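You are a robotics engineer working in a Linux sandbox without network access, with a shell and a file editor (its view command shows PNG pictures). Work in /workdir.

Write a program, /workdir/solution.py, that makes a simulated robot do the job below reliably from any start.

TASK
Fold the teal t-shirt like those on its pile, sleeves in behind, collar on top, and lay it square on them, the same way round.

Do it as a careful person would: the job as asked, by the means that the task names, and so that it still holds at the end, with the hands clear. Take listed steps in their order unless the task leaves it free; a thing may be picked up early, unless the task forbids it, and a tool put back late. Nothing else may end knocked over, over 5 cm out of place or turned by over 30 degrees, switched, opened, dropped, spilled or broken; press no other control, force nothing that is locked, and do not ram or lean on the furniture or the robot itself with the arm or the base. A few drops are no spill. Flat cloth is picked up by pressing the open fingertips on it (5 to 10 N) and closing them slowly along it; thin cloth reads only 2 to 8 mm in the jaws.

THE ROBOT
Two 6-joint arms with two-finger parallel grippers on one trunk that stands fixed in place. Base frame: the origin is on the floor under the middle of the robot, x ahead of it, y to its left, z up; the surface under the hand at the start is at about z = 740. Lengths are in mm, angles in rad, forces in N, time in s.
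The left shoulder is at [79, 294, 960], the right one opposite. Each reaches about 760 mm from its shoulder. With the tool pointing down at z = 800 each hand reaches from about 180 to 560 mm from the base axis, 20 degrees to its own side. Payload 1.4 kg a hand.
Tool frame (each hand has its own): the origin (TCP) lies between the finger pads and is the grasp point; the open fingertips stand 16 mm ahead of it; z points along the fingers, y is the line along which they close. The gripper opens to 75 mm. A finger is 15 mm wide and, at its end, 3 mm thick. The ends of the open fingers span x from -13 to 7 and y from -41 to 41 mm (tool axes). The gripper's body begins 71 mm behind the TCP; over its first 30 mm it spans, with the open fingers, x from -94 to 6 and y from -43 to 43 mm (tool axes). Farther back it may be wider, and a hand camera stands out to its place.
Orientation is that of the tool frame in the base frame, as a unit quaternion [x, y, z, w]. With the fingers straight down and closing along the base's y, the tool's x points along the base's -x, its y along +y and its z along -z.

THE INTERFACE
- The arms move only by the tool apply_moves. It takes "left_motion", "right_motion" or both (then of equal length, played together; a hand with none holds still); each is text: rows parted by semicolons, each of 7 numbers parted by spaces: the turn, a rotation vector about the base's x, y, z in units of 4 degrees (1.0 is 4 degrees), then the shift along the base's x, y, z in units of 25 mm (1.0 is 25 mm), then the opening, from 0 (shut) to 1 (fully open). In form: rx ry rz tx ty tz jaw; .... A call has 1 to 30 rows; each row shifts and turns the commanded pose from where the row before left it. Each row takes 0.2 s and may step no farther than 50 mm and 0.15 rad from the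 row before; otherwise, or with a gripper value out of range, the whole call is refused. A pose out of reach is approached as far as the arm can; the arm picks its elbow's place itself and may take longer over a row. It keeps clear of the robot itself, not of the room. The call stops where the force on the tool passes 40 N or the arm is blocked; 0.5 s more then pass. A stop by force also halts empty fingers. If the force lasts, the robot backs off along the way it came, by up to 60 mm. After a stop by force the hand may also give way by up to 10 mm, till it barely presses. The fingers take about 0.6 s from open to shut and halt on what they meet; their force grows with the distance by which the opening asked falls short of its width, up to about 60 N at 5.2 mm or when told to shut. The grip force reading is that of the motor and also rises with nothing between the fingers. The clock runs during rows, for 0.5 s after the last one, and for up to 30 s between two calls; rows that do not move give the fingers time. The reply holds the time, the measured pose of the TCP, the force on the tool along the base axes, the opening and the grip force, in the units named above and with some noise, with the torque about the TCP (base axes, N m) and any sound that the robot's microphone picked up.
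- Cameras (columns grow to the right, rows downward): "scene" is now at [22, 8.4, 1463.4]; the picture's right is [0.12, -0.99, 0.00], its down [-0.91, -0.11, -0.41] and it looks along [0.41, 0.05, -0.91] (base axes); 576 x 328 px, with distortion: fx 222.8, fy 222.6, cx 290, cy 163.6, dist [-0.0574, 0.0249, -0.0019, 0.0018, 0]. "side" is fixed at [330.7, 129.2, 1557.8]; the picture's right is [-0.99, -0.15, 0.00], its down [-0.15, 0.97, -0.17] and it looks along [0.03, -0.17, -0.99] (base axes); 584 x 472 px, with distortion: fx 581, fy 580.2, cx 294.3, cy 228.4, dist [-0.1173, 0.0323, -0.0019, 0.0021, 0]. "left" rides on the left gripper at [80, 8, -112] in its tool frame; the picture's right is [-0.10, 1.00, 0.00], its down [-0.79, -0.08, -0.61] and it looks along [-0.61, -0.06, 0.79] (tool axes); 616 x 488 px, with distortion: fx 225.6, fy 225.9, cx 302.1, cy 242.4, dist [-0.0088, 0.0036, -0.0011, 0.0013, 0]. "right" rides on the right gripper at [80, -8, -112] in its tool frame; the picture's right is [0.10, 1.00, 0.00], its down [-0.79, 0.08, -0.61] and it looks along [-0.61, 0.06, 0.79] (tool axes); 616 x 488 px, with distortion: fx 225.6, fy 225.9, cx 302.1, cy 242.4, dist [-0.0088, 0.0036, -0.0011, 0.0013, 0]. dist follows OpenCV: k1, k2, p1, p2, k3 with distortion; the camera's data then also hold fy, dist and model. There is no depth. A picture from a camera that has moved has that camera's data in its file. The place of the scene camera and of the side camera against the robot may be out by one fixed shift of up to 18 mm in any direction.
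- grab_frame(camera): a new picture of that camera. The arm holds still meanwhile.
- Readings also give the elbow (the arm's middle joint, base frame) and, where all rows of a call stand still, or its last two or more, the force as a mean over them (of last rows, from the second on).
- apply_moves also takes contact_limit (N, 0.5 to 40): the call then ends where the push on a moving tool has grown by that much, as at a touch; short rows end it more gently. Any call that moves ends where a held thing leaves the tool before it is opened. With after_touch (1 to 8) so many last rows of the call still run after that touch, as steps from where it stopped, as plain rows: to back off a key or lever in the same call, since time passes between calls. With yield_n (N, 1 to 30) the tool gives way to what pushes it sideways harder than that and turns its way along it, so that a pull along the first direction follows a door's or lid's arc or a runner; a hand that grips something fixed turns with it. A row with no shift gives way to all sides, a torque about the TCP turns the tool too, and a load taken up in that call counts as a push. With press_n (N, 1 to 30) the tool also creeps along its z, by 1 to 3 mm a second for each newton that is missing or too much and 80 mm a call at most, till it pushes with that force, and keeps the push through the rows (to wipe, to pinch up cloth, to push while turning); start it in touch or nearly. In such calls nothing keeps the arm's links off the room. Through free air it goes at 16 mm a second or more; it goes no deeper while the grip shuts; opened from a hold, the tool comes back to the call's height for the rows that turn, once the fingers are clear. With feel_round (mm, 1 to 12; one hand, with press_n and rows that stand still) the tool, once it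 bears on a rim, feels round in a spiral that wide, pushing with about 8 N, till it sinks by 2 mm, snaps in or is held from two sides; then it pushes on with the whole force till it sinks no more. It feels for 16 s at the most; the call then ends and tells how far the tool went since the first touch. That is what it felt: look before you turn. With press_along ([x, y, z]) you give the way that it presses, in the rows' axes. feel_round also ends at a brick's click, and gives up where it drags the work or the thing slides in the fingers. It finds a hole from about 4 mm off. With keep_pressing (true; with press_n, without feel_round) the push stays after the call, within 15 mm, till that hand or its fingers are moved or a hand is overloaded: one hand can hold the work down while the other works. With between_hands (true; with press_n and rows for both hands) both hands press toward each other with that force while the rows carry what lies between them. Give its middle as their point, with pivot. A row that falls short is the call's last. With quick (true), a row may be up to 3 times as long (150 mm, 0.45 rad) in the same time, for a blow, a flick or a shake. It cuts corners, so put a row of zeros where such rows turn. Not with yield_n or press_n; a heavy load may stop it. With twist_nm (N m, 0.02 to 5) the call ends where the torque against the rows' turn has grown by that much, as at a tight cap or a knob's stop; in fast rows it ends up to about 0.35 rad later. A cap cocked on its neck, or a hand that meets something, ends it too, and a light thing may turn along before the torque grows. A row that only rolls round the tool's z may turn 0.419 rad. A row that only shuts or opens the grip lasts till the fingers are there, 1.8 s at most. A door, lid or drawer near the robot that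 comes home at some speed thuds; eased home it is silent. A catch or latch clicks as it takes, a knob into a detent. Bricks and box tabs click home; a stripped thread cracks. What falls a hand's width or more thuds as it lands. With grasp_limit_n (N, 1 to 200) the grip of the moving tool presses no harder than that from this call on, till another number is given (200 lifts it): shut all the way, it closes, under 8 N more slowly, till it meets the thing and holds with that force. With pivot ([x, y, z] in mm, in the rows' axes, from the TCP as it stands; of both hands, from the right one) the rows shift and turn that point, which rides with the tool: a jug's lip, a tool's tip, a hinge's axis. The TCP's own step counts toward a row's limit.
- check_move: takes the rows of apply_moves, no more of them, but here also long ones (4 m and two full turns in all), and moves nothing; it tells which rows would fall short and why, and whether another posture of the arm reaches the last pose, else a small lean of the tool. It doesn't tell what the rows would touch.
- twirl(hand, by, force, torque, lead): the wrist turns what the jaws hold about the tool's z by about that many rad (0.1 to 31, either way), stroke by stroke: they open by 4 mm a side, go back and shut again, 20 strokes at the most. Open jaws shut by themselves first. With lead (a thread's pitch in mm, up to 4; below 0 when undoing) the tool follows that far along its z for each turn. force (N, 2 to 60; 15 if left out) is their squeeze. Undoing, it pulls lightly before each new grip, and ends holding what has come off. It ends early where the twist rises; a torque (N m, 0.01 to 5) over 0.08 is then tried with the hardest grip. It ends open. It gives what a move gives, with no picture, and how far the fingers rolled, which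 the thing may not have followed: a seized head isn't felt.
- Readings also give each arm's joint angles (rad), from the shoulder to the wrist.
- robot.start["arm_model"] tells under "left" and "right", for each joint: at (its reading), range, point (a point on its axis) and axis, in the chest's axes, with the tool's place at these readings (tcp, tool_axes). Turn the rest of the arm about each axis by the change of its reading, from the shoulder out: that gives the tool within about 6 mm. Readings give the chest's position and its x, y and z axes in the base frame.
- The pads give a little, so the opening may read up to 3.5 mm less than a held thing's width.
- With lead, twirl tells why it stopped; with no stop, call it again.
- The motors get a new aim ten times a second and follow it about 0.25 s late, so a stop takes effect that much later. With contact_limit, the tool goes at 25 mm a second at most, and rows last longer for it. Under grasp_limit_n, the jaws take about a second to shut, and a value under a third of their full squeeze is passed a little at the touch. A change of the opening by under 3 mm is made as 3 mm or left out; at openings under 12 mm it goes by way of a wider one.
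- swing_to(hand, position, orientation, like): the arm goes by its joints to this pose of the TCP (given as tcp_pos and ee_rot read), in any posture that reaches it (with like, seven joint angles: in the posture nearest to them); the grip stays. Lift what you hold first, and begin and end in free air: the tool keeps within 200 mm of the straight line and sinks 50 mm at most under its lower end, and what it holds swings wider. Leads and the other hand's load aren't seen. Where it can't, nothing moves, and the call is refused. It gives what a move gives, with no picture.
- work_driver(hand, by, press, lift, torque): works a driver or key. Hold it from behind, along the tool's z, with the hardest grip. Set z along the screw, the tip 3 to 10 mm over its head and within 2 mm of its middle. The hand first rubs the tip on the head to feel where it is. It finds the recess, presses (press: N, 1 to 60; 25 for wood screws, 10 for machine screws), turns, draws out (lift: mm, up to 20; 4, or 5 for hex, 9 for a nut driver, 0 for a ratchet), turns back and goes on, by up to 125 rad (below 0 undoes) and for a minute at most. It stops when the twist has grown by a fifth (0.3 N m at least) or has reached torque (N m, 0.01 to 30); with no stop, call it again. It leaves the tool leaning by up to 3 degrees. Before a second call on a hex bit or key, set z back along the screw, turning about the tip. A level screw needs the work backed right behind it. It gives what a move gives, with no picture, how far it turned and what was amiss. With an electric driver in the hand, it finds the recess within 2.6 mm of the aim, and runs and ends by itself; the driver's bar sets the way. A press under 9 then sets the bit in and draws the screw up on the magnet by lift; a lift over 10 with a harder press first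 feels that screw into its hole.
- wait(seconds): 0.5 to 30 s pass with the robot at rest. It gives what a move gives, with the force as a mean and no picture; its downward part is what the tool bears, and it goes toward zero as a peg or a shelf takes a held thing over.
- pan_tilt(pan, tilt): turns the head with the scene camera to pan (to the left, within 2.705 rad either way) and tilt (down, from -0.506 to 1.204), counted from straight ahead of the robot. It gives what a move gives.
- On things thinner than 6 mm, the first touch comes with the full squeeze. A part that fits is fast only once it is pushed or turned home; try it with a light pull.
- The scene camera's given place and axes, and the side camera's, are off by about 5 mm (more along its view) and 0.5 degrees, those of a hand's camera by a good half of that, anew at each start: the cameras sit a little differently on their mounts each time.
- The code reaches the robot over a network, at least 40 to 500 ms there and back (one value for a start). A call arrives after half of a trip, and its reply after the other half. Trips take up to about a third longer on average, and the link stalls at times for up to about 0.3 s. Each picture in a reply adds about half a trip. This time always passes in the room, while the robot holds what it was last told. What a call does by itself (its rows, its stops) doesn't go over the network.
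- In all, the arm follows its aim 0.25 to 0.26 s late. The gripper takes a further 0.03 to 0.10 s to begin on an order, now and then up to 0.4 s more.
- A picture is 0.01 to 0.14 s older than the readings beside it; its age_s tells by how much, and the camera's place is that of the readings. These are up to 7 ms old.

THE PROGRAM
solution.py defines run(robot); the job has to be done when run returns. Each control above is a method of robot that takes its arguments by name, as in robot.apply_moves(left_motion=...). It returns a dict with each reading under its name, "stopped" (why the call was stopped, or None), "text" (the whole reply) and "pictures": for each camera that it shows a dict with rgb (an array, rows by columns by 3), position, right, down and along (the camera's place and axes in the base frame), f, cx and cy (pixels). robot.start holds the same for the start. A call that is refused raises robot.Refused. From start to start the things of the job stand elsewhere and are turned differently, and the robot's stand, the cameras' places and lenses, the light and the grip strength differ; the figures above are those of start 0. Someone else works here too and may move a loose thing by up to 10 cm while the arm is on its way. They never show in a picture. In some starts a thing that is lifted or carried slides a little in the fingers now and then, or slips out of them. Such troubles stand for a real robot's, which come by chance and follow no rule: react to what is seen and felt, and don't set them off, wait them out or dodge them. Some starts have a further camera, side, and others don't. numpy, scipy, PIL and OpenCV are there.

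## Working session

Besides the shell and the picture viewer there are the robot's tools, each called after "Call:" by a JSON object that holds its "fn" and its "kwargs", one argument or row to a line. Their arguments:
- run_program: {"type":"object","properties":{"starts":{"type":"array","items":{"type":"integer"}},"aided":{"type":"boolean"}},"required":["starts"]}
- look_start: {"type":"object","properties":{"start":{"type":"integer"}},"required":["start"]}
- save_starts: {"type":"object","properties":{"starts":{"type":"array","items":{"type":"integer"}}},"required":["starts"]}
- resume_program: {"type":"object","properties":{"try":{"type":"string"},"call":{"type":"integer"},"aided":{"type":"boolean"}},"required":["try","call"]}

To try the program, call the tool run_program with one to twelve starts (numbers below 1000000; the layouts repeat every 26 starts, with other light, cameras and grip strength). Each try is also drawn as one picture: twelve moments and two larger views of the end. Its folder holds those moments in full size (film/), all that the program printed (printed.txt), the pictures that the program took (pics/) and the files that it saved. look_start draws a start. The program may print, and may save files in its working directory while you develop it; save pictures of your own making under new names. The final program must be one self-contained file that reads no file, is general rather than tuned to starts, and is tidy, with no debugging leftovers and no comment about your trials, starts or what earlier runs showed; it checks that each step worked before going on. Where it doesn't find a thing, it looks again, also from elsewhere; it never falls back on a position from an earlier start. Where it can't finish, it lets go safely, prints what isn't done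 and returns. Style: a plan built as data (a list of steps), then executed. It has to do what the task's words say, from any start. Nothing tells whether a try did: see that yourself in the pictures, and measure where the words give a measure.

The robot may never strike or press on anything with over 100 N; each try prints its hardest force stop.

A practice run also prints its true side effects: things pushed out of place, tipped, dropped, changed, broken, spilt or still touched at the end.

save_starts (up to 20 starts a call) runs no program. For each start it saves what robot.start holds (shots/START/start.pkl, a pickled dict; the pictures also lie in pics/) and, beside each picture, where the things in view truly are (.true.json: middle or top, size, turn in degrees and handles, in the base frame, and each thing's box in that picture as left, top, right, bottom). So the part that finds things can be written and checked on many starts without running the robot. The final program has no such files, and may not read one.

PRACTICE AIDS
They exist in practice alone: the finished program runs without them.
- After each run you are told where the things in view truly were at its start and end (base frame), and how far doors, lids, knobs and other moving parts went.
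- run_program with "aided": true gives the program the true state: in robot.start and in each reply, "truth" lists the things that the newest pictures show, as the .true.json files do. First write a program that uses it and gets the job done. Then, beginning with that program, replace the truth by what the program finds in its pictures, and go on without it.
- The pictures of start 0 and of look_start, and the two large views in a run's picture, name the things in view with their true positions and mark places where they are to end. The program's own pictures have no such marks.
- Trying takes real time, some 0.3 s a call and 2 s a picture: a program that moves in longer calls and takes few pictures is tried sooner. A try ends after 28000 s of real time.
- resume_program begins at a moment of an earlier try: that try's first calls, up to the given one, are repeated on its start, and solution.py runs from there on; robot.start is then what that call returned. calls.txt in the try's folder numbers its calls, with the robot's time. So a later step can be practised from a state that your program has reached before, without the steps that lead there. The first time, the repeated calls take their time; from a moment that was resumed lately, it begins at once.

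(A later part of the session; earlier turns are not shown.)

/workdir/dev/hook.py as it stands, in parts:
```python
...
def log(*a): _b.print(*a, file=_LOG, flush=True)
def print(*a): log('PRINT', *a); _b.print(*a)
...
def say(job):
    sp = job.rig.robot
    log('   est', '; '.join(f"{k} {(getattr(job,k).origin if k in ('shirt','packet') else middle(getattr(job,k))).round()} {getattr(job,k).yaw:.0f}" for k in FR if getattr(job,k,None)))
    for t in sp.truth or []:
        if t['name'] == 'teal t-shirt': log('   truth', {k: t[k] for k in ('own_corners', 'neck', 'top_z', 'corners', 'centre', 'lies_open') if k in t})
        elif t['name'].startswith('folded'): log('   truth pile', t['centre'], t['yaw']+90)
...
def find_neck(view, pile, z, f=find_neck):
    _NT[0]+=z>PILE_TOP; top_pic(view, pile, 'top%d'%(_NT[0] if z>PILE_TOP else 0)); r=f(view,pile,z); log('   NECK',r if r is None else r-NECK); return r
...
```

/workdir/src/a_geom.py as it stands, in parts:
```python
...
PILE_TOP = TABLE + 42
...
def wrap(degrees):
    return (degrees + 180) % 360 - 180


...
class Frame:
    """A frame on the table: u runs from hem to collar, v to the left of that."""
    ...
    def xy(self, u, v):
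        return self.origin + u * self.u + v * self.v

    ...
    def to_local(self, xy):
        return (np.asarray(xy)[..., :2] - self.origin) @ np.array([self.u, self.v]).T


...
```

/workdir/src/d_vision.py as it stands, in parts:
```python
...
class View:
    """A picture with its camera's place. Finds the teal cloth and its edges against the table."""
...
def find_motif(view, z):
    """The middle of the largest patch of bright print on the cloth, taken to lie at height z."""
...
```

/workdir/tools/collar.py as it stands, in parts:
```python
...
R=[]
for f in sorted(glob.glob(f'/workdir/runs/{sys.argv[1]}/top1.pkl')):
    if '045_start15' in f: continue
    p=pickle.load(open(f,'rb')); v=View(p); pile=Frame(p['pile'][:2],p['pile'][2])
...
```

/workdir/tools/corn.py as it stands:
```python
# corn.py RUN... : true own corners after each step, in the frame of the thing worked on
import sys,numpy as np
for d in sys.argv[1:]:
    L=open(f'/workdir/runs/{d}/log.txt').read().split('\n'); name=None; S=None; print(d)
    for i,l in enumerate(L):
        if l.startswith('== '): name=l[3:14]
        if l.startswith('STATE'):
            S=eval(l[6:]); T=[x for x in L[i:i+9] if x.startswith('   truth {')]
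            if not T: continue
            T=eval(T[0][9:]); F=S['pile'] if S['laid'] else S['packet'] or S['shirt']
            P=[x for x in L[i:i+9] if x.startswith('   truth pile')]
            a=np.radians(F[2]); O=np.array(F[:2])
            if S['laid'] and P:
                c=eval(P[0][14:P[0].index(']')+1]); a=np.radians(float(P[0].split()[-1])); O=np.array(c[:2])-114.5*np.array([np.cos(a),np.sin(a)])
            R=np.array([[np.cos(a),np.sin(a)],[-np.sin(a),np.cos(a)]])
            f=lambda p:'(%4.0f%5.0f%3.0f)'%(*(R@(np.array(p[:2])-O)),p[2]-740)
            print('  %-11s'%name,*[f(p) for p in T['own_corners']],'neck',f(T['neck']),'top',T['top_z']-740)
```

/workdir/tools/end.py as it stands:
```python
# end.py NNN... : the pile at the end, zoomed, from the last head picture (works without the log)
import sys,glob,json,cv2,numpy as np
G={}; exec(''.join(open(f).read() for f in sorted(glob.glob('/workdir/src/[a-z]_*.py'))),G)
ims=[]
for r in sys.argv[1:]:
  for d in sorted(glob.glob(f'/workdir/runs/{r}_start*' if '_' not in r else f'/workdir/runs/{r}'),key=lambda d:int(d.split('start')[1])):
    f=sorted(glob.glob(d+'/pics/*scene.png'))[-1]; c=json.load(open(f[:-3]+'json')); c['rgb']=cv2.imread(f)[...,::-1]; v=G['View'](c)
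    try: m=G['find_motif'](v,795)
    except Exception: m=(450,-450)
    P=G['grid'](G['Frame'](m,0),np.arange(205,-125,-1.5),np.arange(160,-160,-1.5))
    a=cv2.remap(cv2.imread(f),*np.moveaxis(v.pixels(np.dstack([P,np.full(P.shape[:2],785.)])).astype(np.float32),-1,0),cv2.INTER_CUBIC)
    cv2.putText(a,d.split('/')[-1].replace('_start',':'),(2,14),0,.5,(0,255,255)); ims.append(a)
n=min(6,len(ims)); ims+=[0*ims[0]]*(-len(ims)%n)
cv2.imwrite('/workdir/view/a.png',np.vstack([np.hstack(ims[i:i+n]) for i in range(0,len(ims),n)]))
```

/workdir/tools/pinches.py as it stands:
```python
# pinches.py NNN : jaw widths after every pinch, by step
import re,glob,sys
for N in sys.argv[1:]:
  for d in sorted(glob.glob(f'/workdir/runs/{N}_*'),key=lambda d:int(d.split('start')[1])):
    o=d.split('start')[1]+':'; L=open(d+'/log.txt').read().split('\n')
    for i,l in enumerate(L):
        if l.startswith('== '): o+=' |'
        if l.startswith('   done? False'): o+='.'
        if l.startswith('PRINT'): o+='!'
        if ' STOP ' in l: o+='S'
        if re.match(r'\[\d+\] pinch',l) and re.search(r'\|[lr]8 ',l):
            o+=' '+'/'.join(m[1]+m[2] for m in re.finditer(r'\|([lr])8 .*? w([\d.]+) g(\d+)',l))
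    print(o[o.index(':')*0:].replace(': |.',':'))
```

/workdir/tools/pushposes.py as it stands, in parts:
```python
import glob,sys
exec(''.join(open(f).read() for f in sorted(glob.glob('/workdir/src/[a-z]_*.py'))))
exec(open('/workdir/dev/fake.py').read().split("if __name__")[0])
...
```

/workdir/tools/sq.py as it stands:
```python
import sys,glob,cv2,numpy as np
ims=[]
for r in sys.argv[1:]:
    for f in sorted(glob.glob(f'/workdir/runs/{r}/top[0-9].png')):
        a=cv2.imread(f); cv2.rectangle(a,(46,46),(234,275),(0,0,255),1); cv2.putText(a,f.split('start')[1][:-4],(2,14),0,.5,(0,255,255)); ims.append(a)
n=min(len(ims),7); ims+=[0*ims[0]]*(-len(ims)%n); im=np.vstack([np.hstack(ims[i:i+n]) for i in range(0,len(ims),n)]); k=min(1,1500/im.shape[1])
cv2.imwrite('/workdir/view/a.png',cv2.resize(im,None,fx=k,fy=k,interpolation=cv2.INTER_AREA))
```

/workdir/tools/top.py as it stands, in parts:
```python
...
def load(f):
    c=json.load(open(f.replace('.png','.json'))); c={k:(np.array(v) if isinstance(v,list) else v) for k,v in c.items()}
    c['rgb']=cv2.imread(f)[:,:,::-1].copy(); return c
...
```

Call:
{"fn": "run_program", "kwargs": {
  "starts": [156,182,169,176,202,166,174,158,163,181,170,173],
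  "aided": true
}}

```text
start 156: the program ran to its end; ended at 486 s after 263 calls; force stops 0; side effects: none; picture: runs/052_start156/film.png
truly, at the start (base frame, mm): teal t-shirt middle [473.0, 32.0, 742.0], its own corners (two of the hem, then the upper outer ends) [[245.0, -138.0, 742.0], [239.0, 195.0, 742.0], [583.0, 287.0, 743.0], [592.0, -218.0, 743.0]], the middle of its top edge [676.0, 36.0, 742.0], 100% lying open; folded teal t-shirt middle [546.0, -397.0, 771.0], turned -121.0 degrees; folded teal t-shirt middle [554.0, -395.0, 750.0], turned -124.0 degrees
truly, at the end (base frame, mm): teal t-shirt middle [545.0, -375.0, 797.0], its own corners (two of the hem, then the upper outer ends) [[615.0, -393.0, 792.0], [606.0, -431.0, 788.0], [596.0, -347.0, 807.0], [562.0, -429.0, 797.0]], the middle of its top edge [641.0, -428.0, 783.0], 27% lying open
turn the right hem corner in: the cloth has slipped from the fingers

start 182: the program ran to its end; ended at 535 s after 272 calls; force stops 0; side effects: none; picture: runs/052_start182/film.png
truly, at the start (base frame, mm): teal t-shirt middle [473.0, 32.0, 742.0], its own corners (two of the hem, then the upper outer ends) [[245.0, -138.0, 742.0], [239.0, 195.0, 742.0], [583.0, 287.0, 743.0], [592.0, -218.0, 743.0]], the middle of its top edge [676.0, 36.0, 742.0], 100% lying open
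truly, at the end (base frame, mm): teal t-shirt middle [547.0, -386.0, 796.0], its own corners (two of the hem, then the upper outer ends) [[614.0, -427.0, 788.0], [565.0, -449.0, 796.0], [618.0, -363.0, 804.0], [560.0, -449.0, 806.0]], the middle of its top edge [646.0, -454.0, 783.0], 28% lying open

start 169: the program ran to its end; ended at 408 s after 238 calls; force stops 0; side effects: none; picture: runs/052_start169/film.png
truly, at the start (base frame, mm): teal t-shirt middle [536.0, -44.0, 742.0], its own corners (two of the hem, then the upper outer ends) [[347.0, -257.0, 742.0], [273.0, 67.0, 742.0], [592.0, 228.0, 743.0], [704.0, -264.0, 743.0]], the middle of its top edge [734.0, 1.0, 742.0], 100% lying open; folded teal t-shirt middle [518.0, -539.0, 771.0], turned -85.0 degrees; folded teal t-shirt middle [530.0, -531.0, 750.0], turned -87.0 degrees
truly, at the end (base frame, mm): teal t-shirt middle [522.0, -558.0, 795.0], its own corners (two of the hem, then the upper outer ends) [[602.0, -531.0, 790.0], [572.0, -591.0, 789.0], [578.0, -526.0, 797.0], [563.0, -610.0, 804.0]], the middle of its top edge [644.0, -563.0, 783.0], 29% lying open; folded teal t-shirt middle [535.0, -544.0, 771.0], turned -91.0 degrees; folded teal t-shirt middle [541.0, -548.0, 750.0], turned -92.0 degrees

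start 176: the program ran to its end; ended at 413 s after 228 calls; force stops 0; side effects: none; picture: runs/052_start176/film.png
truly, at the start (base frame, mm): teal t-shirt middle [591.0, 49.0, 742.0], its own corners (two of the hem, then the upper outer ends) [[317.0, -33.0, 742.0], [426.0, 282.0, 742.0], [782.0, 250.0, 743.0], [617.0, -227.0, 743.0]], the middle of its top edge [782.0, -17.0, 742.0], 100% lying open; folded teal t-shirt middle [568.0, -438.0, 771.0], turned -116.0 degrees
truly, at the end (base frame, mm): teal t-shirt middle [532.0, -450.0, 795.0], its own corners (two of the hem, then the upper outer ends) [[599.0, -405.0, 795.0], [576.0, -510.0, 787.0], [592.0, -421.0, 798.0], [563.0, -499.0, 797.0]], the middle of its top edge [652.0, -476.0, 783.0], 30% lying open

start 202: the program ran to its end; ended at 549 s after 249 calls; force stops 0; side effects: none; picture: runs/052_start202/film.png
truly, at the start (base frame, mm): teal t-shirt middle [591.0, 49.0, 742.0], its own corners (two of the hem, then the upper outer ends) [[317.0, -33.0, 742.0], [426.0, 282.0, 742.0], [782.0, 250.0, 743.0], [617.0, -227.0, 743.0]], the middle of its top edge [782.0, -17.0, 742.0], 100% lying open; folded teal t-shirt middle [568.0, -438.0, 771.0], turned -116.0 degrees
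truly, at the end (base frame, mm): teal t-shirt middle [551.0, -448.0, 795.0], its own corners (two of the hem, then the upper outer ends) [[634.0, -434.0, 792.0], [583.0, -476.0, 788.0], [618.0, -421.0, 807.0], [582.0, -504.0, 799.0]], the middle of its top edge [664.0, -489.0, 783.0], 29% lying open

start 166: the program ran to its end; ended at 364 s after 212 calls; force stops 0; side effects: none; picture: runs/052_start166/film.png
truly, at the start (base frame, mm): teal t-shirt middle [442.0, -106.0, 742.0], its own corners (two of the hem, then the upper outer ends) [[221.0, -286.0, 742.0], [201.0, 46.0, 742.0], [541.0, 153.0, 743.0], [572.0, -350.0, 743.0]], the middle of its top edge [645.0, -93.0, 742.0], 100% lying open; folded teal t-shirt middle [508.0, -469.0, 771.0], turned -102.0 degrees; folded teal t-shirt middle [518.0, -471.0, 750.0], turned -105.0 degrees
truly, at the end (base frame, mm): teal t-shirt middle [489.0, -470.0, 795.0], its own corners (two of the hem, then the upper outer ends) [[578.0, -470.0, 788.0], [528.0, -512.0, 797.0], [549.0, -436.0, 801.0], [514.0, -533.0, 803.0]], the middle of its top edge [604.0, -498.0, 783.0], 29% lying open; folded teal t-shirt middle [502.0, -466.0, 771.0], turned -102.0 degrees; folded teal t-shirt middle [510.0, -473.0, 750.0], turned -104.0 degrees

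start 174: the program ran to its end; ended at 424 s after 244 calls; force stops 0; side effects: none; picture: runs/052_start174/film.png
truly, at the start (base frame, mm): teal t-shirt middle [497.0, -110.0, 742.0], its own corners (two of the hem, then the upper outer ends) [[228.0, -205.0, 742.0], [321.0, 114.0, 742.0], [677.0, 101.0, 743.0], [537.0, -384.0, 743.0]], the middle of its top edge [692.0, -166.0, 742.0], 100% lying open
truly, at the end (base frame, mm): teal t-shirt middle [434.0, -593.0, 794.0], its own corners (two of the hem, then the upper outer ends) [[522.0, -547.0, 788.0], [486.0, -639.0, 800.0], [484.0, -554.0, 794.0], [473.0, -639.0, 802.0]], the middle of its top edge [556.0, -599.0, 783.0], 29% lying open; folded teal t-shirt middle [451.0, -586.0, 771.0], turned -92.0 degrees; folded teal t-shirt middle [458.0, -591.0, 750.0], turned -93.0 degrees

start 158: the program ran to its end; ended at 452 s after 224 calls; force stops 0; side effects: none; picture: runs/052_start158/film.png
truly, at the start (base frame, mm): teal t-shirt middle [517.0, -72.0, 742.0], its own corners (two of the hem, then the upper outer ends) [[370.0, -317.0, 742.0], [238.0, -12.0, 742.0], [522.0, 205.0, 743.0], [722.0, -259.0, 743.0]], the middle of its top edge [703.0, 8.0, 742.0], 100% lying open; folded teal t-shirt middle [441.0, -503.0, 771.0], turned -70.0 degrees; folded teal t-shirt middle [450.0, -494.0, 750.0], turned -72.0 degrees
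truly, at the end (base frame, mm): teal t-shirt middle [434.0, -496.0, 796.0], its own corners (two of the hem, then the upper outer ends) [[509.0, -451.0, 789.0], [470.0, -507.0, 791.0], [469.0, -441.0, 802.0], [492.0, -525.0, 796.0]], the middle of its top edge [549.0, -470.0, 783.0], 27% lying open; folded teal t-shirt middle [451.0, -499.0, 771.0], turned -84.0 degrees; folded teal t-shirt middle [459.0, -492.0, 750.0], turned -84.0 degrees

start 163: the program ran to its end; ended at 416 s after 233 calls; force stops 0; side effects: none; picture: runs/052_start163/film.png
truly, at the start (base frame, mm): teal t-shirt middle [519.0, 104.0, 742.0], its own corners (two of the hem, then the upper outer ends) [[294.0, -70.0, 742.0], [282.0, 262.0, 742.0], [625.0, 360.0, 743.0], [643.0, -144.0, 743.0]], the middle of its top edge [722.0, 111.0, 742.0], 100% lying open; folded teal t-shirt middle [498.0, -426.0, 771.0], turned -108.0 degrees; folded teal t-shirt middle [507.0, -424.0, 750.0], turned -110.0 degrees
truly, at the end (base frame, mm): teal t-shirt middle [493.0, -420.0, 794.0], its own corners (two of the hem, then the upper outer ends) [[584.0, -407.0, 789.0], [549.0, -493.0, 790.0], [551.0, -384.0, 807.0], [527.0, -474.0, 790.0]], the middle of its top edge [604.0, -462.0, 783.0], 29% lying open; folded teal t-shirt middle [508.0, -428.0, 771.0], turned -115.0 degrees; folded teal t-shirt middle [512.0, -428.0, 750.0], turned -116.0 degrees

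start 181: the program ran to its end; ended at 354 s after 214 calls; force stops 0; side effects: none; picture: runs/052_start181/film.png
truly, at the start (base frame, mm): teal t-shirt middle [448.0, 12.0, 742.0], its own corners (two of the hem, then the upper outer ends) [[186.0, -101.0, 742.0], [258.0, 224.0, 742.0], [615.0, 233.0, 743.0], [505.0, -260.0, 743.0]], the middle of its top edge [646.0, -32.0, 742.0], 100% lying open; folded teal t-shirt middle [428.0, -429.0, 771.0], turned -115.0 degrees; folded teal t-shirt middle [437.0, -425.0, 750.0], turned -118.0 degrees
truly, at the end (base frame, mm): teal t-shirt middle [416.0, -425.0, 793.0], its own corners (two of the hem, then the upper outer ends) [[508.0, -403.0, 791.0], [463.0, -529.0, 793.0], [458.0, -384.0, 799.0], [445.0, -473.0, 787.0]], the middle of its top edge [536.0, -443.0, 783.0], 31% lying open; folded teal t-shirt middle [431.0, -434.0, 771.0], turned -105.0 degrees; folded teal t-shirt middle [439.0, -440.0, 750.0], turned -105.0 degrees

start 170: the program ran to its end; ended at 396 s after 209 calls; force stops 0; side effects: none; picture: runs/052_start170/film.png
truly, at the start (base frame, mm): teal t-shirt middle [449.0, -36.0, 742.0], its own corners (two of the hem, then the upper outer ends) [[194.0, -164.0, 742.0], [246.0, 165.0, 742.0], [602.0, 195.0, 743.0], [523.0, -303.0, 743.0]], the middle of its top edge [649.0, -68.0, 742.0], 100% lying open; folded teal t-shirt middle [397.0, -492.0, 771.0], turned -67.0 degrees; folded teal t-shirt middle [405.0, -485.0, 750.0], turned -69.0 degrees
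truly, at the end (base frame, mm): teal t-shirt middle [386.0, -497.0, 796.0], its own corners (two of the hem, then the upper outer ends) [[461.0, -445.0, 792.0], [440.0, -500.0, 794.0], [419.0, -429.0, 801.0], [446.0, -531.0, 798.0]], the middle of its top edge [500.0, -470.0, 783.0], 27% lying open; folded teal t-shirt middle [390.0, -493.0, 771.0], turned -78.0 degrees; folded teal t-shirt middle [400.0, -486.0, 750.0], turned -78.0 degrees

start 173: the program ran to its end; ended at 338 s after 189 calls; force stops 0; side effects: none; picture: runs/052_start173/film.png
truly, at the start (base frame, mm): teal t-shirt middle [463.0, 31.0, 742.0], its own corners (two of the hem, then the upper outer ends) [[287.0, -193.0, 742.0], [194.0, 126.0, 742.0], [503.0, 305.0, 743.0], [643.0, -180.0, 743.0]], the middle of its top edge [658.0, 87.0, 742.0], 100% lying open
truly, at the end (base frame, mm): teal t-shirt middle [364.0, -481.0, 795.0], its own corners (two of the hem, then the upper outer ends) [[459.0, -492.0, 787.0], [422.0, -534.0, 794.0], [422.0, -454.0, 802.0], [381.0, -546.0, 809.0]], the middle of its top edge [473.0, -521.0, 783.0], 29% lying open; folded teal t-shirt middle [378.0, -487.0, 771.0], turned -110.0 degrees; folded teal t-shirt middle [384.0, -491.0, 750.0], turned -110.0 degrees
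```

```bash
cd /workdir; for d in runs/052_*; do echo "${d#*start} $(grep -h 'SIGHT' $d/log.txt | sed 's/\.0//g; s/\. / /g; s/,//g; s/   SIGHT//' | tail -1) $(grep -h NECK $d/log.txt | tail -n +2 | paste -sd' ' | sed 's/ *NECK//g')"; done; python3 tools/pinches.py 052 | cut -c1-170; python3 tools/sq.py '052_*' && cp view/a.png view/b.png; python3 - <<'E'
import glob,cv2,numpy as np
ims=[]
for d in sorted(glob.glob('/workdir/runs/052_*')):
    a=cv2.imread(d+'/toplast.png'); cv2.rectangle(a,(46,46),(234,275),(0,0,255),1); cv2.putText(a,d[-3:],(2,14),0,.5,(0,255,255)); ims.append(cv2.resize(a,(214,244),interpolation=cv2.INTER_AREA))
cv2.imwrite('/workdir/view/b.png',np.vstack([np.hstack(ims[:6]),np.hstack(ims[6:])]))
E
python3 tools/end.py 052; python3 -c "
import cv2,numpy as np
a,b=cv2.imread('/workdir/view/a.png'),cv2.imread('/workdir/view/b.png'); cv2.imwrite('/workdir/view/a.png',np.vstack([b,a]))"
```

```text
156  head [ 416.9 -156.5] 6.1 hand [ 410.3 -150.8] 7.6 true []  [7. 0.]
158  head [ 397  -161.2] -1.4 hand [ 395  -159.8] -0.4 true []  [ 4. 28.] [ 5. 13.]
163  head [ 428.5 -165.5] 6.6 hand [ 426.2 -162.6] 7.7 true []  [ 9. 31.] [10.  9.]
166  head [ 446.3 -150.4] 13.5 hand [ 444.8 -152.6] 14.5 true []  [12. -5.]
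169  head [ 445.4 -148.7] 8.1 hand [ 443.6 -150.2] 9.9 true []  [15. -5.]
170  head [ 347.9 -161.5] -1.1 hand [ 341.9 -159.4] -0.5 true []  [14. 20.] [14. -7.]
173  head [ 434.8 -152.4] 2.1 hand [ 432.9 -153.5] 3.2 true []  [9. 0.]
174  head [ 406.2 -159.9] 2.1 hand [ 407.3 -161.4] 3.6 true []  [  9. -20.] [ 9. -8.]
176  head [ 456.1 -160.6] 12.2 hand [ 455  -160.1] 14.1 true []  [ 19. -11.]
181  head [ 419.9 -177.9] 7.3 hand [ 415.7 -176.4] 7.9 true []  [ 7. 25.] [ 7. 13.]
182  head [ 433.5 -169.4] 2.9 hand [ 421.3 -164.5] 4.3 true []  [10. 12.]
202  head [ 443.7 -154 ] 12.7 hand [ 441.6 -153.3] 14.9 true []  [14. -5.]
156: |. l2.6/r3.0 |. l2.2 |. l1.6 |. r1.9S!. r0.0 r2.9 |. r1.4 |. l3.5/r3.0 |. l7.8 |...... |. l5.8/r7.0 | |....
158: |. l2.0/r3.0. l2.6/r2.8. l2.5/r2.5 |. l2.4 |. l2.0 |. r1.9 |. r1.6 |. l3.3/r4.3 |. l6.0 |. |. l7.5/r7.2 |. r4.7 |.
163: |. l2.2/r3.5. l2.6/r2.9 |. l2.9 |. l2.0 |. r1.5 |. r1.8 |. l4.2/r4.2 |. l6.2 |... |. l7.5/r7.0 |. r6.6 |..
166: |. l3.2/r2.9 |. l2.5 |. l1.8 |. r0.0 r4.7 |. r1.8 |. l4.0/r4.0 |. l6.1 |... |. l7.6/r7.6 | |..
169: |. l2.2/r2.5 |. l2.0 |. l1.7 |. r2.0 |. r2.8 |. l4.8/r4.2 |. l3.4 |.... |. l7.3/r7.0 | |.....
170: |. l2.6/r3.0 |. l0.0 l3.7 |. l2.6 |. r2.2 |. r1.5 |. l3.7/r4.1 |. l5.9 |. |. l6.7/r6.3 |. r4.1 |.
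173: |. l2.9/r2.6 |. l2.3 |. l1.6 |. r2.6 |. r2.3 |. l5.2/r3.6 |. l6.8 |. |. l7.5/r7.5 | |.
174: |. l2.2/r4.3. l2.0/r2.0 |. l3.2 |. l1.7 |. r2.7 |. r1.8 |. l2.7/r3.2 |. l4.2 |.. |. l7.4/r7.8 |. r4.6 |....
176: |. l2.2/r2.5 |. l1.8 |. l1.8 |. r2.2 |. r1.8 |. l3.6/r5.0 |. l6.8 |..... |. l6.1/r7.6 | |...
181: |. l2.6/r2.6 |. l4.2 |. l1.9 |. r1.1 |. r1.8 |. l3.8/r3.6 |. l7.0 |.. |. l8.1/r3.2 r8.1 |. r4.2 |.
182: |. l3.1/r3.1 |. l2.2 |. l1.9 |. r0.0 r5.0 |. r1.9 |. l3.7/r3.4 |. l7.1 |........ |. l7.4/r6.8 | |.....
202: |. l2.7/r2.5 |. l2.7 |. l2.5 |. r2.5 |. r2.3 |. l3.6/r3.6 |. l7.2 |...... |. l6.3/r8.0 | |.....
```

View /workdir/view/a.png

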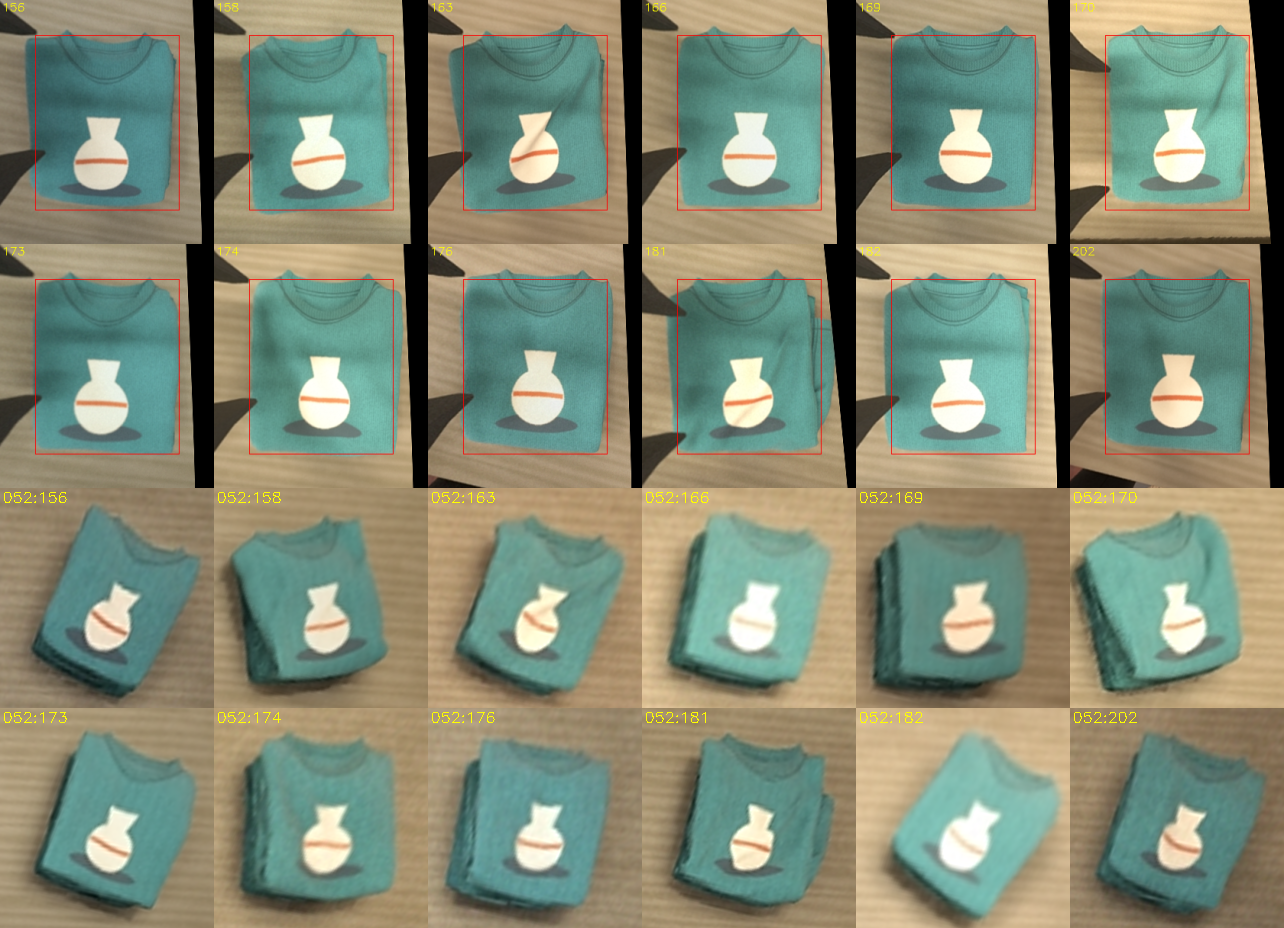

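```bash
cd /workdir && cat > tools/laystat.py <<'E'
import sys,glob,re,pickle
exec(''.join(open(f).read() for f in sorted(glob.glob('/workdir/src/[a-z]_*.py'))))
R=[]
for r in sys.argv[1:]:
  for d in sorted(glob.glob(f'/workdir/runs/{r}_*')):
    T=open(d+'/log.txt').read()
    if '== lay' not in T or d.endswith(('045_start15','050_start130')): continue
    pre,post=T.split('== lay'); post=post.split('\n== ')[0]
    S=eval([l for l in post.split('\n') if l.startswith('STATE')][0][6:]); pk=Frame(S['packet'][:2],S['packet'][2]); pl=Frame(S['pile'][:2],S['pile'][2])
    t=[l for l in pre.split('\n') if l.startswith('   truth {')]
    p=pickle.load(open(d+'/top1.pkl','rb')); v=View(p); n=find_neck(v,pl,PILE_TOP+8); m=pl.to_local(find_motif(v,PILE_TOP+15))
    if t: t=eval(t[-1][9:]); nv=-pk.to_local(t['neck'])[1]; hv=-pk.to_local(np.mean(t['own_corners'][:2],0))[1]; cv=-pk.to_local(np.mean(t['own_corners'][2:],0))[1]; L=pk.to_local(t['neck'])[0]
    else: nv=hv=cv=L=np.nan
    w=[re.findall(r' w([\d.]+)',l) for l in post.split('\n') if ' lay_on_pile<' in l and '|l' in l]; w=[float(x) for x in w[-1]] if w else [np.nan]*2
    st=Frame(pk.xy(30,0),wrap(pk.yaw+180)); side=pl.to_local(st.origin)
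    R.append([n[1],m[1],n[0],nv,hv,cv,L,st.yaw,pl.yaw,*side,w[0]-w[1]])
    if len(sys.argv)<3 or abs(n[1])>17: print(d[-12:].replace('start','').split('/')[-1].ljust(8),'neck %3.0f motif %3.0f u %3.0f | packet neck %3.0f hem %3.0f cuff %3.0f L %3.0f | yaw %3.0f pile %3.0f from %3.0f %3.0f dw %4.1f'%tuple(R[-1]))
R=np.array(R); np.set_printoptions(precision=2,suppress=True,linewidth=200); np.save('/tmp/lay.npy',R)
print(len(R),'mean',np.nanmean(R,0)); print('std',np.nanstd(R,0)); ok=~np.isnan(R).any(1); print(ok.sum(),'corr',np.corrcoef(R[ok].T)[0])
E
python3 tools/laystat.py 045 047 050 052
```

```text
047_43   neck -32 motif  -1 u 227 | packet neck  -2 hem -39 cuff  -9 L 217 | yaw -13 pile   3 from 204 225 dw -3.8
047_48   neck  23 motif   6 u 214 | packet neck  -6 hem -21 cuff  -0 L 201 | yaw -13 pile   7 from 197 219 dw  2.8
047_54   neck  38 motif  25 u 223 | packet neck   0 hem -21 cuff -13 L 218 | yaw  15 pile  -1 from 165 272 dw -0.3
052_158  neck  28 motif  10 u 220 | packet neck  -2 hem -16 cuff -11 L 218 | yaw  -6 pile  -0 from 186 228 dw  0.4
052_163  neck  31 motif  11 u 225 | packet neck   3 hem   1 cuff   9 L 222 | yaw   4 pile   8 from 179 229 dw -0.2
052_170  neck  20 motif   5 u 230 | packet neck  -3 hem -14 cuff  -5 L 220 | yaw  -9 pile  -0 from 259 224 dw -0.4
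052_174  neck -20 motif -11 u 225 | packet neck   4 hem -14 cuff   2 L 203 | yaw   3 pile   4 from 204 234 dw -3.3
052_181  neck  25 motif   7 u 223 | packet neck  22 hem  -3 cuff  16 L 221 | yaw   2 pile   8 from 201 224 dw -0.5
41 mean [  1.41   2.4  225.85  -0.05 -16.4   -1.83 219.03  -2.96   5.68 205.29 226.86  -1.31]
std [14.68  7.34  6.89  5.82  9.54  7.17  7.6   6.14  5.12 18.96 14.45  2.22]
30 corr [ 1.    0.8  -0.32  0.18  0.32  0.03 -0.15  0.21 -0.21 -0.22  0.13  0.26]
```

```bash
cd /workdir && python3 - <<'E'
import glob,cv2,numpy as np
rows=[]
for n in ('top1','top2'):
    ims=[]
    for s in (158,163,170,174,181):
        a=cv2.imread(f'/workdir/runs/052_start{s}/{n}.png'); cv2.rectangle(a,(46,46),(234,275),(0,0,255),1); cv2.putText(a,str(s),(2,14),0,.5,(0,255,255)); ims.append(a[15:300])
    rows.append(np.hstack(ims))
cv2.imwrite('/workdir/view/a.png',cv2.resize(np.vstack(rows),None,fx=.85,fy=.85,interpolation=cv2.INTER_AREA))
E
python3 tools/corn.py 052_start181 052_start163 | grep "052\|fold the [rh]\|turn the fo\|lay\|pull"
```

```text
052_start181
  fold the ri (  13  -42 17) (  17   53 21) ( 336  -30 13) ( 341   62 14) neck ( 421   17  2) top 37.0
  fold the he ( 186  -18  4) ( 180   61  9) ( 114  -40 11) ( 124   53 10) neck ( 202    1  2) top 46.0
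  turn the fo ( 205  -43  4) ( 192   48 10) ( 132  -62 11) ( 143   30  9) neck ( 221  -22  2) top 40.0
  lay the shi ( 188   58 51) ( 178  -72 54) ( 133   65 60) ( 148  -27 47) neck ( 224   34 43) top 73.0
  pull it squ ( 187   58 51) ( 180  -76 54) ( 133   62 59) ( 147  -27 47) neck ( 225   26 43) top 77.0
052_start163
  fold the ri (  17  -56  5) (  15   40 10) ( 347  -46 13) ( 361   54 17) neck ( 428    9  2) top 34.0
  fold the he ( 189  -33 27) ( 186   47  7) ( 129  -50  7) ( 143   50 10) neck ( 213    5  2) top 40.0
  turn the fo ( 198  -41 25) ( 191   40  8) ( 139  -59  7) ( 152   41 10) neck ( 222   -3  2) top 42.0
  lay the shi ( 182   61 49) ( 190  -21 50) ( 138   76 66) ( 162  -21 50) neck ( 227   36 43) top 74.0
  pull it squ ( 183   61 49) ( 190  -32 50) ( 143   64 69) ( 162  -25 50) neck ( 229   17 43) top 79.0
```

View /workdir/view/a.png

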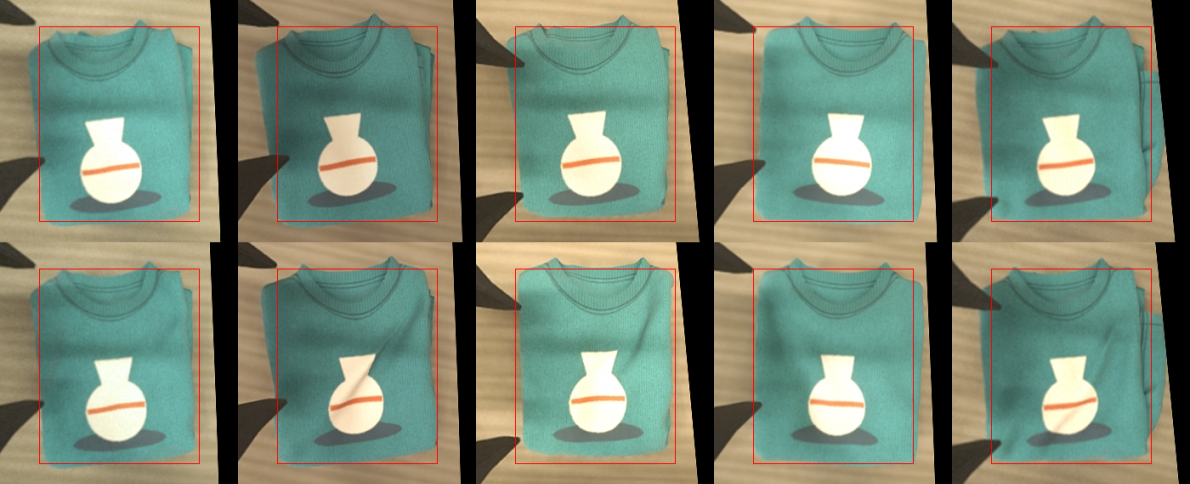

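```bash
cd /workdir && wc -l src/*.py && cat src/f_routes.py
```

```text
  127 src/a_geom.py
   78 src/b_arm.py
  132 src/c_rig.py
  247 src/d_vision.py
  106 src/e_carry.py
  227 src/f_routes.py
  530 src/g_job.py
 1447 total


# ---------------------------------------------------------------- routes

# Where the flat shirt is taken and where that place is let go, in its frame, for its left side.
CORNER, CORNER_REST = (26, 146), (30, 70)
CUFF, SLEEVE_REST = (332, 238), (352, -46)
ENDS = [(30, 135), (326, 226)]  # where it is held at its hem and at its sleeves to draw it flat
EDGE_SPAN = 60                  # from the middle of an edge to either hand: so near they can be together
HEM_REST = (380, 8)             # where the hem is let go: off the middle, since carrying the shirt sideways shifts it
DIAGONAL = 40                   # degrees between a folded shirt's side and its diagonal
HITCH = 36                      # from a corner, along the diagonal, to where it is held
TRAIL = 165                     # from there to the point about which the dragged shirt swings
TURNING_POINT = vec(345, 95)    # turned about this point, the folded shirt ends within reach of both hands
# The way of the folded edge as the shirt is turned over onto the pile: u in the pile's frame, height, roll.
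LAG = 18                # by so much the collar end trails when the shirt is carried sideways
FLIP = [(325, 135, 0), (290, 138, 0), (230, 144, 0), (170, 142, 0), (100, 114, 10), (50, 77, 20), (18, 63, 25)]


def side_grip(hand, shirt, u, v, opening=36, lean=0):
    """A pinch across the flat shirt's left or right edge."""
    spot = shirt.xy(u, SIDE[hand] * v)
    outside = spot + SIDE[hand] * opening / 2 * shirt.v
    outward = shirt.yaw + SIDE[hand] * 90
    axes = pinch_axes(hand, [at(spot, TABLE), at(outside, TABLE + 90)], shirt.yaw, outward, 2, lean)
    return Grip(spot, outward, axes, opening)


def end_grip(hand, spot, yaw, outward, dip, opening, z):
    """One of two pinches across an edge that faces toward the robot or away from it.

    The hands lean apart, though not so far that a camera would come down on the pile.
    To reach farther they toe in."""
    def grip(toe, lean):
        across, way = yaw - SIDE[hand] * (90 - toe), outward + SIDE[hand] * toe
        return Grip(spot, way, dipped(hand_pose(across, lean, across), way, dip), opening, z)

    grips = (grip(toe, lean) for toe in (0, 8, 16, 24, 32) for lean in (25, 28, 22, 31))
    return best_of(grips, lambda g: room_along({hand: [g.waypoint(0), g.waypoint(70)]}))


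def drag_grip(hand, shirt, spot):
    return side_grip(hand, shirt, *spot, 46, 25)


def drag_spot(start, goal, wish):
    """Where both hands can hold the flat shirt's sides to draw it to a goal, as near to the wished u as can be."""
    def room_at(spot):
        return room_along({h: [drag_grip(h, frame, spot).waypoint(0) for frame in (start, goal)] for h in HANDS})

    spots = [ENDS[1]] + [(u, 135) for u in range(30, 231, 40)]
    return best_of(sorted(spots, key=lambda spot: abs(spot[0] - wish)), room_at)


def drag_way(hand, start, goal, spot):
    """The way, just over the table, on which a hand draws its side of the shirt from one frame to another."""
    way = []
    for f in np.linspace(0, 1, 7):
        frame = glide(start, goal, f)
        axes = drag_grip(hand, frame, spot).axes
        way.append((at(frame.xy(spot[0], SIDE[hand] * (spot[1] + 2)), TABLE + 10 + heel(axes)), axes, 0))
    return way


def tow(diagonal, corners):
    """The places of the held corner and the diagonal's bearings, as the folded shirt follows it like a trailer."""
    path = [(diagonal.xy(HITCH, 0), diagonal.yaw)]
    for corner in corners:
        start = path[-1][0]
        for place in np.linspace(start, corner, int(np.linalg.norm(corner - start) / 18) + 2)[1:]:
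            hitch, yaw = path[-1]
            if (place - hitch) @ heading(yaw) > 6:      # cloth can't be pushed
                return path
            path.append((place, yaw + wrap(bearing(hitch + TRAIL * heading(yaw) - place) - yaw)))
    return path


def turning_route(packet, half_width):
    """The left hand's grip at a corner of the folded edge, the way that turns the shirt round, and its frames on it."""
    def axle(path):
        return path[-1][0] + TRAIL * heading(path[-1][1])

    hand = "left"
    diagonal = Frame(packet.xy(0, half_width), wrap(packet.yaw + 90) - 90 - DIAGONAL)
    spot = diagonal.xy(HITCH + 6, 0)
    tips = [at(spot, TABLE), at(diagonal.xy(15, 0), TABLE + 70)]
    axes = pinch_axes(hand, tips, diagonal.yaw + 90, diagonal.yaw + 180, 3)
    bends = [[vec(248, y)] for y in range(0, 130, 20)] + [[]]
    paths = [tow(diagonal, bend + [vec(248, y)]) for bend in bends for y in range(200, 270, 15)] + [tow(diagonal, [])]
    path = min(paths, key=lambda path: np.linalg.norm((axle(path) - TURNING_POINT) * (2, 1)))
    centre, first, last = axle(path), path[-1][1], -180 - DIAGONAL
    yaws = np.linspace(first, last, int(abs(last - first) / 6) + 2)[1:]
    path += [(centre - TRAIL * heading(yaw), yaw) for yaw in yaws]
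    way, frames = [], []
    for hitch, yaw in path:
        tip, radial = at(hitch, TABLE + 22), bearing(hitch - ARM_BASE[hand][:2])
        roll = np.clip(yaw + 90, radial - 106, radial + 106)
        choices = (hand_pose(roll, lean, radial) for lean in nearest_first(range(-30, 50, 3), 0))
        way.append((tip, fitting(hand, [tip], choices), 0))
        frames.append(Frame(Frame(hitch - HITCH * heading(yaw), yaw + DIAGONAL).xy(0, -half_width), yaw + DIAGONAL))
    return Grip(spot, diagonal.yaw + 180, axes, 54, TABLE + 4), way, frames


def edge_grips(packet):
    """Both hands' grips at the folded edge, when that faces away from the robot."""
    yaw = wrap(packet.yaw + 180)
    return {h: end_grip(h, packet.xy(34, -side * EDGE_SPAN), yaw, yaw, 4.5, 54, TABLE + 4) for h, side in SIDE.items()}


def edge_ways(grips, stations):
    """The ways of two hands that hold an edge. A station is (frame of the edge, height, roll about the edge)."""
    ways = {h: [] for h in HANDS}
    for frame, height, roll in stations:
        for hand, side in SIDE.items():
            tip = at(frame.xy(0, side * (EDGE_SPAN + 1)), TABLE + height)
            axes = turn((frame.yaw - bearing(grips[hand].outward)) * UP) @ grips[hand].axes
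            ways[hand].append((tip, rolled_axes(hand, [tip], axes, frame.v, roll), 0))
    return ways


def flip_stations(packet, pile):
    """Stations that lift the folded edge and bring it beyond the pile, and those that draw it back over the pile.

    The collar end stays on the table meanwhile, so that its weight keeps the folds shut."""
    back = [(Frame(pile.xy(u, 0), pile.yaw), height, roll) for u, height, roll in FLIP]
    beyond, height, _ = back[0]
    start = Frame(packet.xy(30, 0), wrap(packet.yaw + 180))
    askew = WIDTH / 2 * max(0, np.sin(np.radians(pile.yaw - start.yaw)))    # so far a corner juts toward the pile
    beside = Frame(beyond.xy(askew, beyond.to_local(start.origin)[1]), pile.yaw)
    out = [(start, 30, 0), (glide(start, beside, 0.5), 85, 0)]
    past = Frame(beyond.xy(0, -LAG), pile.yaw)
    return out + [(glide(beside, past, f), height, 0) for f in np.linspace(0, 1, 5)] + back[:1], back[1:]


def flip_room(packet, pile):
    out, back = flip_stations(packet, pile)
    return room_along(edge_ways(edge_grips(packet), [out[2], out[-2], back[-1]]))


def squaring_pull(pile, error):
    """The grip and the shift that draw the top shirt toward its place, given how far its neck lies from there."""
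    du, dv = error
    if du - 6 > abs(dv):        # back, by the folded edge
        spot, outward, yaw, length = (28 + du, 0), 180, 90, du
    else:                       # sideways, by a shoulder
        spot, outward, yaw, length = (175 + du, 0.8 * dv - 60 * np.sign(dv)), -90 * np.sign(dv), 0, abs(dv)
    spot, outward = pile.xy(*spot), pile.yaw + outward
    shift = min(0.7 * length, 22) * heading(outward)
    axes = pinch_axes("right", [at(spot, PILE_TOP), at(spot + shift, PILE_TOP + 70)], pile.yaw + yaw, outward, 1)
    return Grip(spot, outward, axes, 42, PILE_TOP + 3), shift


def overhead(pile, height):
    """A waypoint at which the right hand's camera is above the pile, with the fingers out of its way."""
    def waypoint(u, tilt):
        axes = turn(-tilt * at(pile.v, 0)) @ hand_pose(pile.yaw + 90, -8, pile.yaw + 90)
        return at(pile.xy(u, -25), PILE_TOP + height) - axes @ TIP_TO_CAMERA, axes, JAW_MAX

    choices = (waypoint(u, tilt) for u in (110, 70, 30) for tilt in (0, 10, 20, 30))
    return best_of(choices, lambda w: slack("right", *w[:2]))


# Degrees by which a pushing hand leans away from the pile, and tilts along its side to reach farther; best first.
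PUSH_POSES = sorted(((lean, tilt) for lean in (9, 5, 1) for tilt in range(0, 58, 7)), key=lambda p: p[1] - 0.5 * p[0])
SKIM, STAGGER = 10, 7   # the lower fingertip over the table, and the other over that: both meet the lower shirt
GYRATION = 80           # of the pile's friction on the table
Push = namedtuple("Push", "start length swing")       # the length counts to the pile's left, the swing in degrees


def pushed(push, f=1.0):
    """Where the pile is after a part f of a push on its side. It runs like a cart, straight or along an arc."""
    chord = f * push.length * np.sinc(f * push.swing / 360) * heading(push.start.yaw + 90 + f * push.swing / 2)
    return around(middle(push.start) + chord, push.start.yaw + f * push.swing)


def push_to(start, y, yaw):
    """The push that ends at a given y and yaw."""
    step = middle(pushed(Push(start, 1, yaw - start.yaw))) - middle(start)
    return Push(start, (y - middle(start)[1]) / step[1], yaw - start.yaw)


def push_offset(push):
    """How far from the middle of its side the pile has to be pushed."""
    return GYRATION**2 * np.radians(push.swing) / (push.length or 1e-6)


def push_waypoint(push, f, back=0, up=0):
    """The right hand with both fingertips low at the pile's side. Its tilt may leave them little room to spread."""
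    frame, way = pushed(push, f), np.sign(push.length)
    place = frame.xy(LENGTH / 2 + push_offset(push), -way * (WIDTH / 2 + 4 + back))

    def waypoint(lean, tilt):
        axes = turn(-tilt * at(frame.v, 0)) @ hand_pose(frame.yaw - way * 90, lean, frame.yaw + way * 90)
        opening = STAGGER / max(abs(axes[2, 1]), STAGGER / JAW_MAX)
        return at(place, TABLE + SKIM + heel(axes) + opening / 2 * abs(axes[2, 1]) + up), axes, opening

    return best_of((waypoint(*pose) for pose in PUSH_POSES), lambda w: slack("right", *w[:2]))


def plan_pushes(start, y, yaws, misfit, will_do, limit):
    """The fewest pushes that take the pile to a given y and one of the yaws, never farther left than the limit.

    Of the places whose misfit is under 1, the best is taken that will do. None if there is no such place."""
    def allowed(push):
        (x, y), yaw = middle(pushed(push)), push.start.yaw + push.swing
        return abs(push_offset(push)) < 62 and 315 < x < 650 and -640 < y < limit + 1 and abs(yaw) < 46

    def effort(plan):
        stretch = [np.linalg.norm(middle(pushed(push)) - ARM_BASE["right"][:2]) for push in plan]
        return misfit(pushed(plan[-1])) + sum(abs(push_offset(push)) for push in plan) / 150 + max(stretch) / 200

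    @cache
    def in_reach(push):
        way = [push_waypoint(push, 0, 30, 70), push_waypoint(push, 0.5), push_waypoint(push, 1)]
        return room_along({"right": way}) > -6

    openings = [([], start)]
    for _ in range(3):
        plans = [plan + [push_to(end, y, yaw)] for plan, end in openings for yaw in yaws]
        plans = [plan for plan in plans if misfit(pushed(plan[-1])) < 1 and allowed(plan[-1])]
        for plan in sorted(plans, key=effort)[:200]:
            if all(map(in_reach, plan)) and will_do(pushed(plan[-1])):
                return plan
        further = [(plan, Push(end, length, swing)) for plan, end in openings[:60]
                   for length in (-140, -70, 70, 120, 190) for swing in range(-48, 49, 12)]
        openings = [(plan + [push], pushed(push)) for plan, push in further if allowed(push)]
    return None
```

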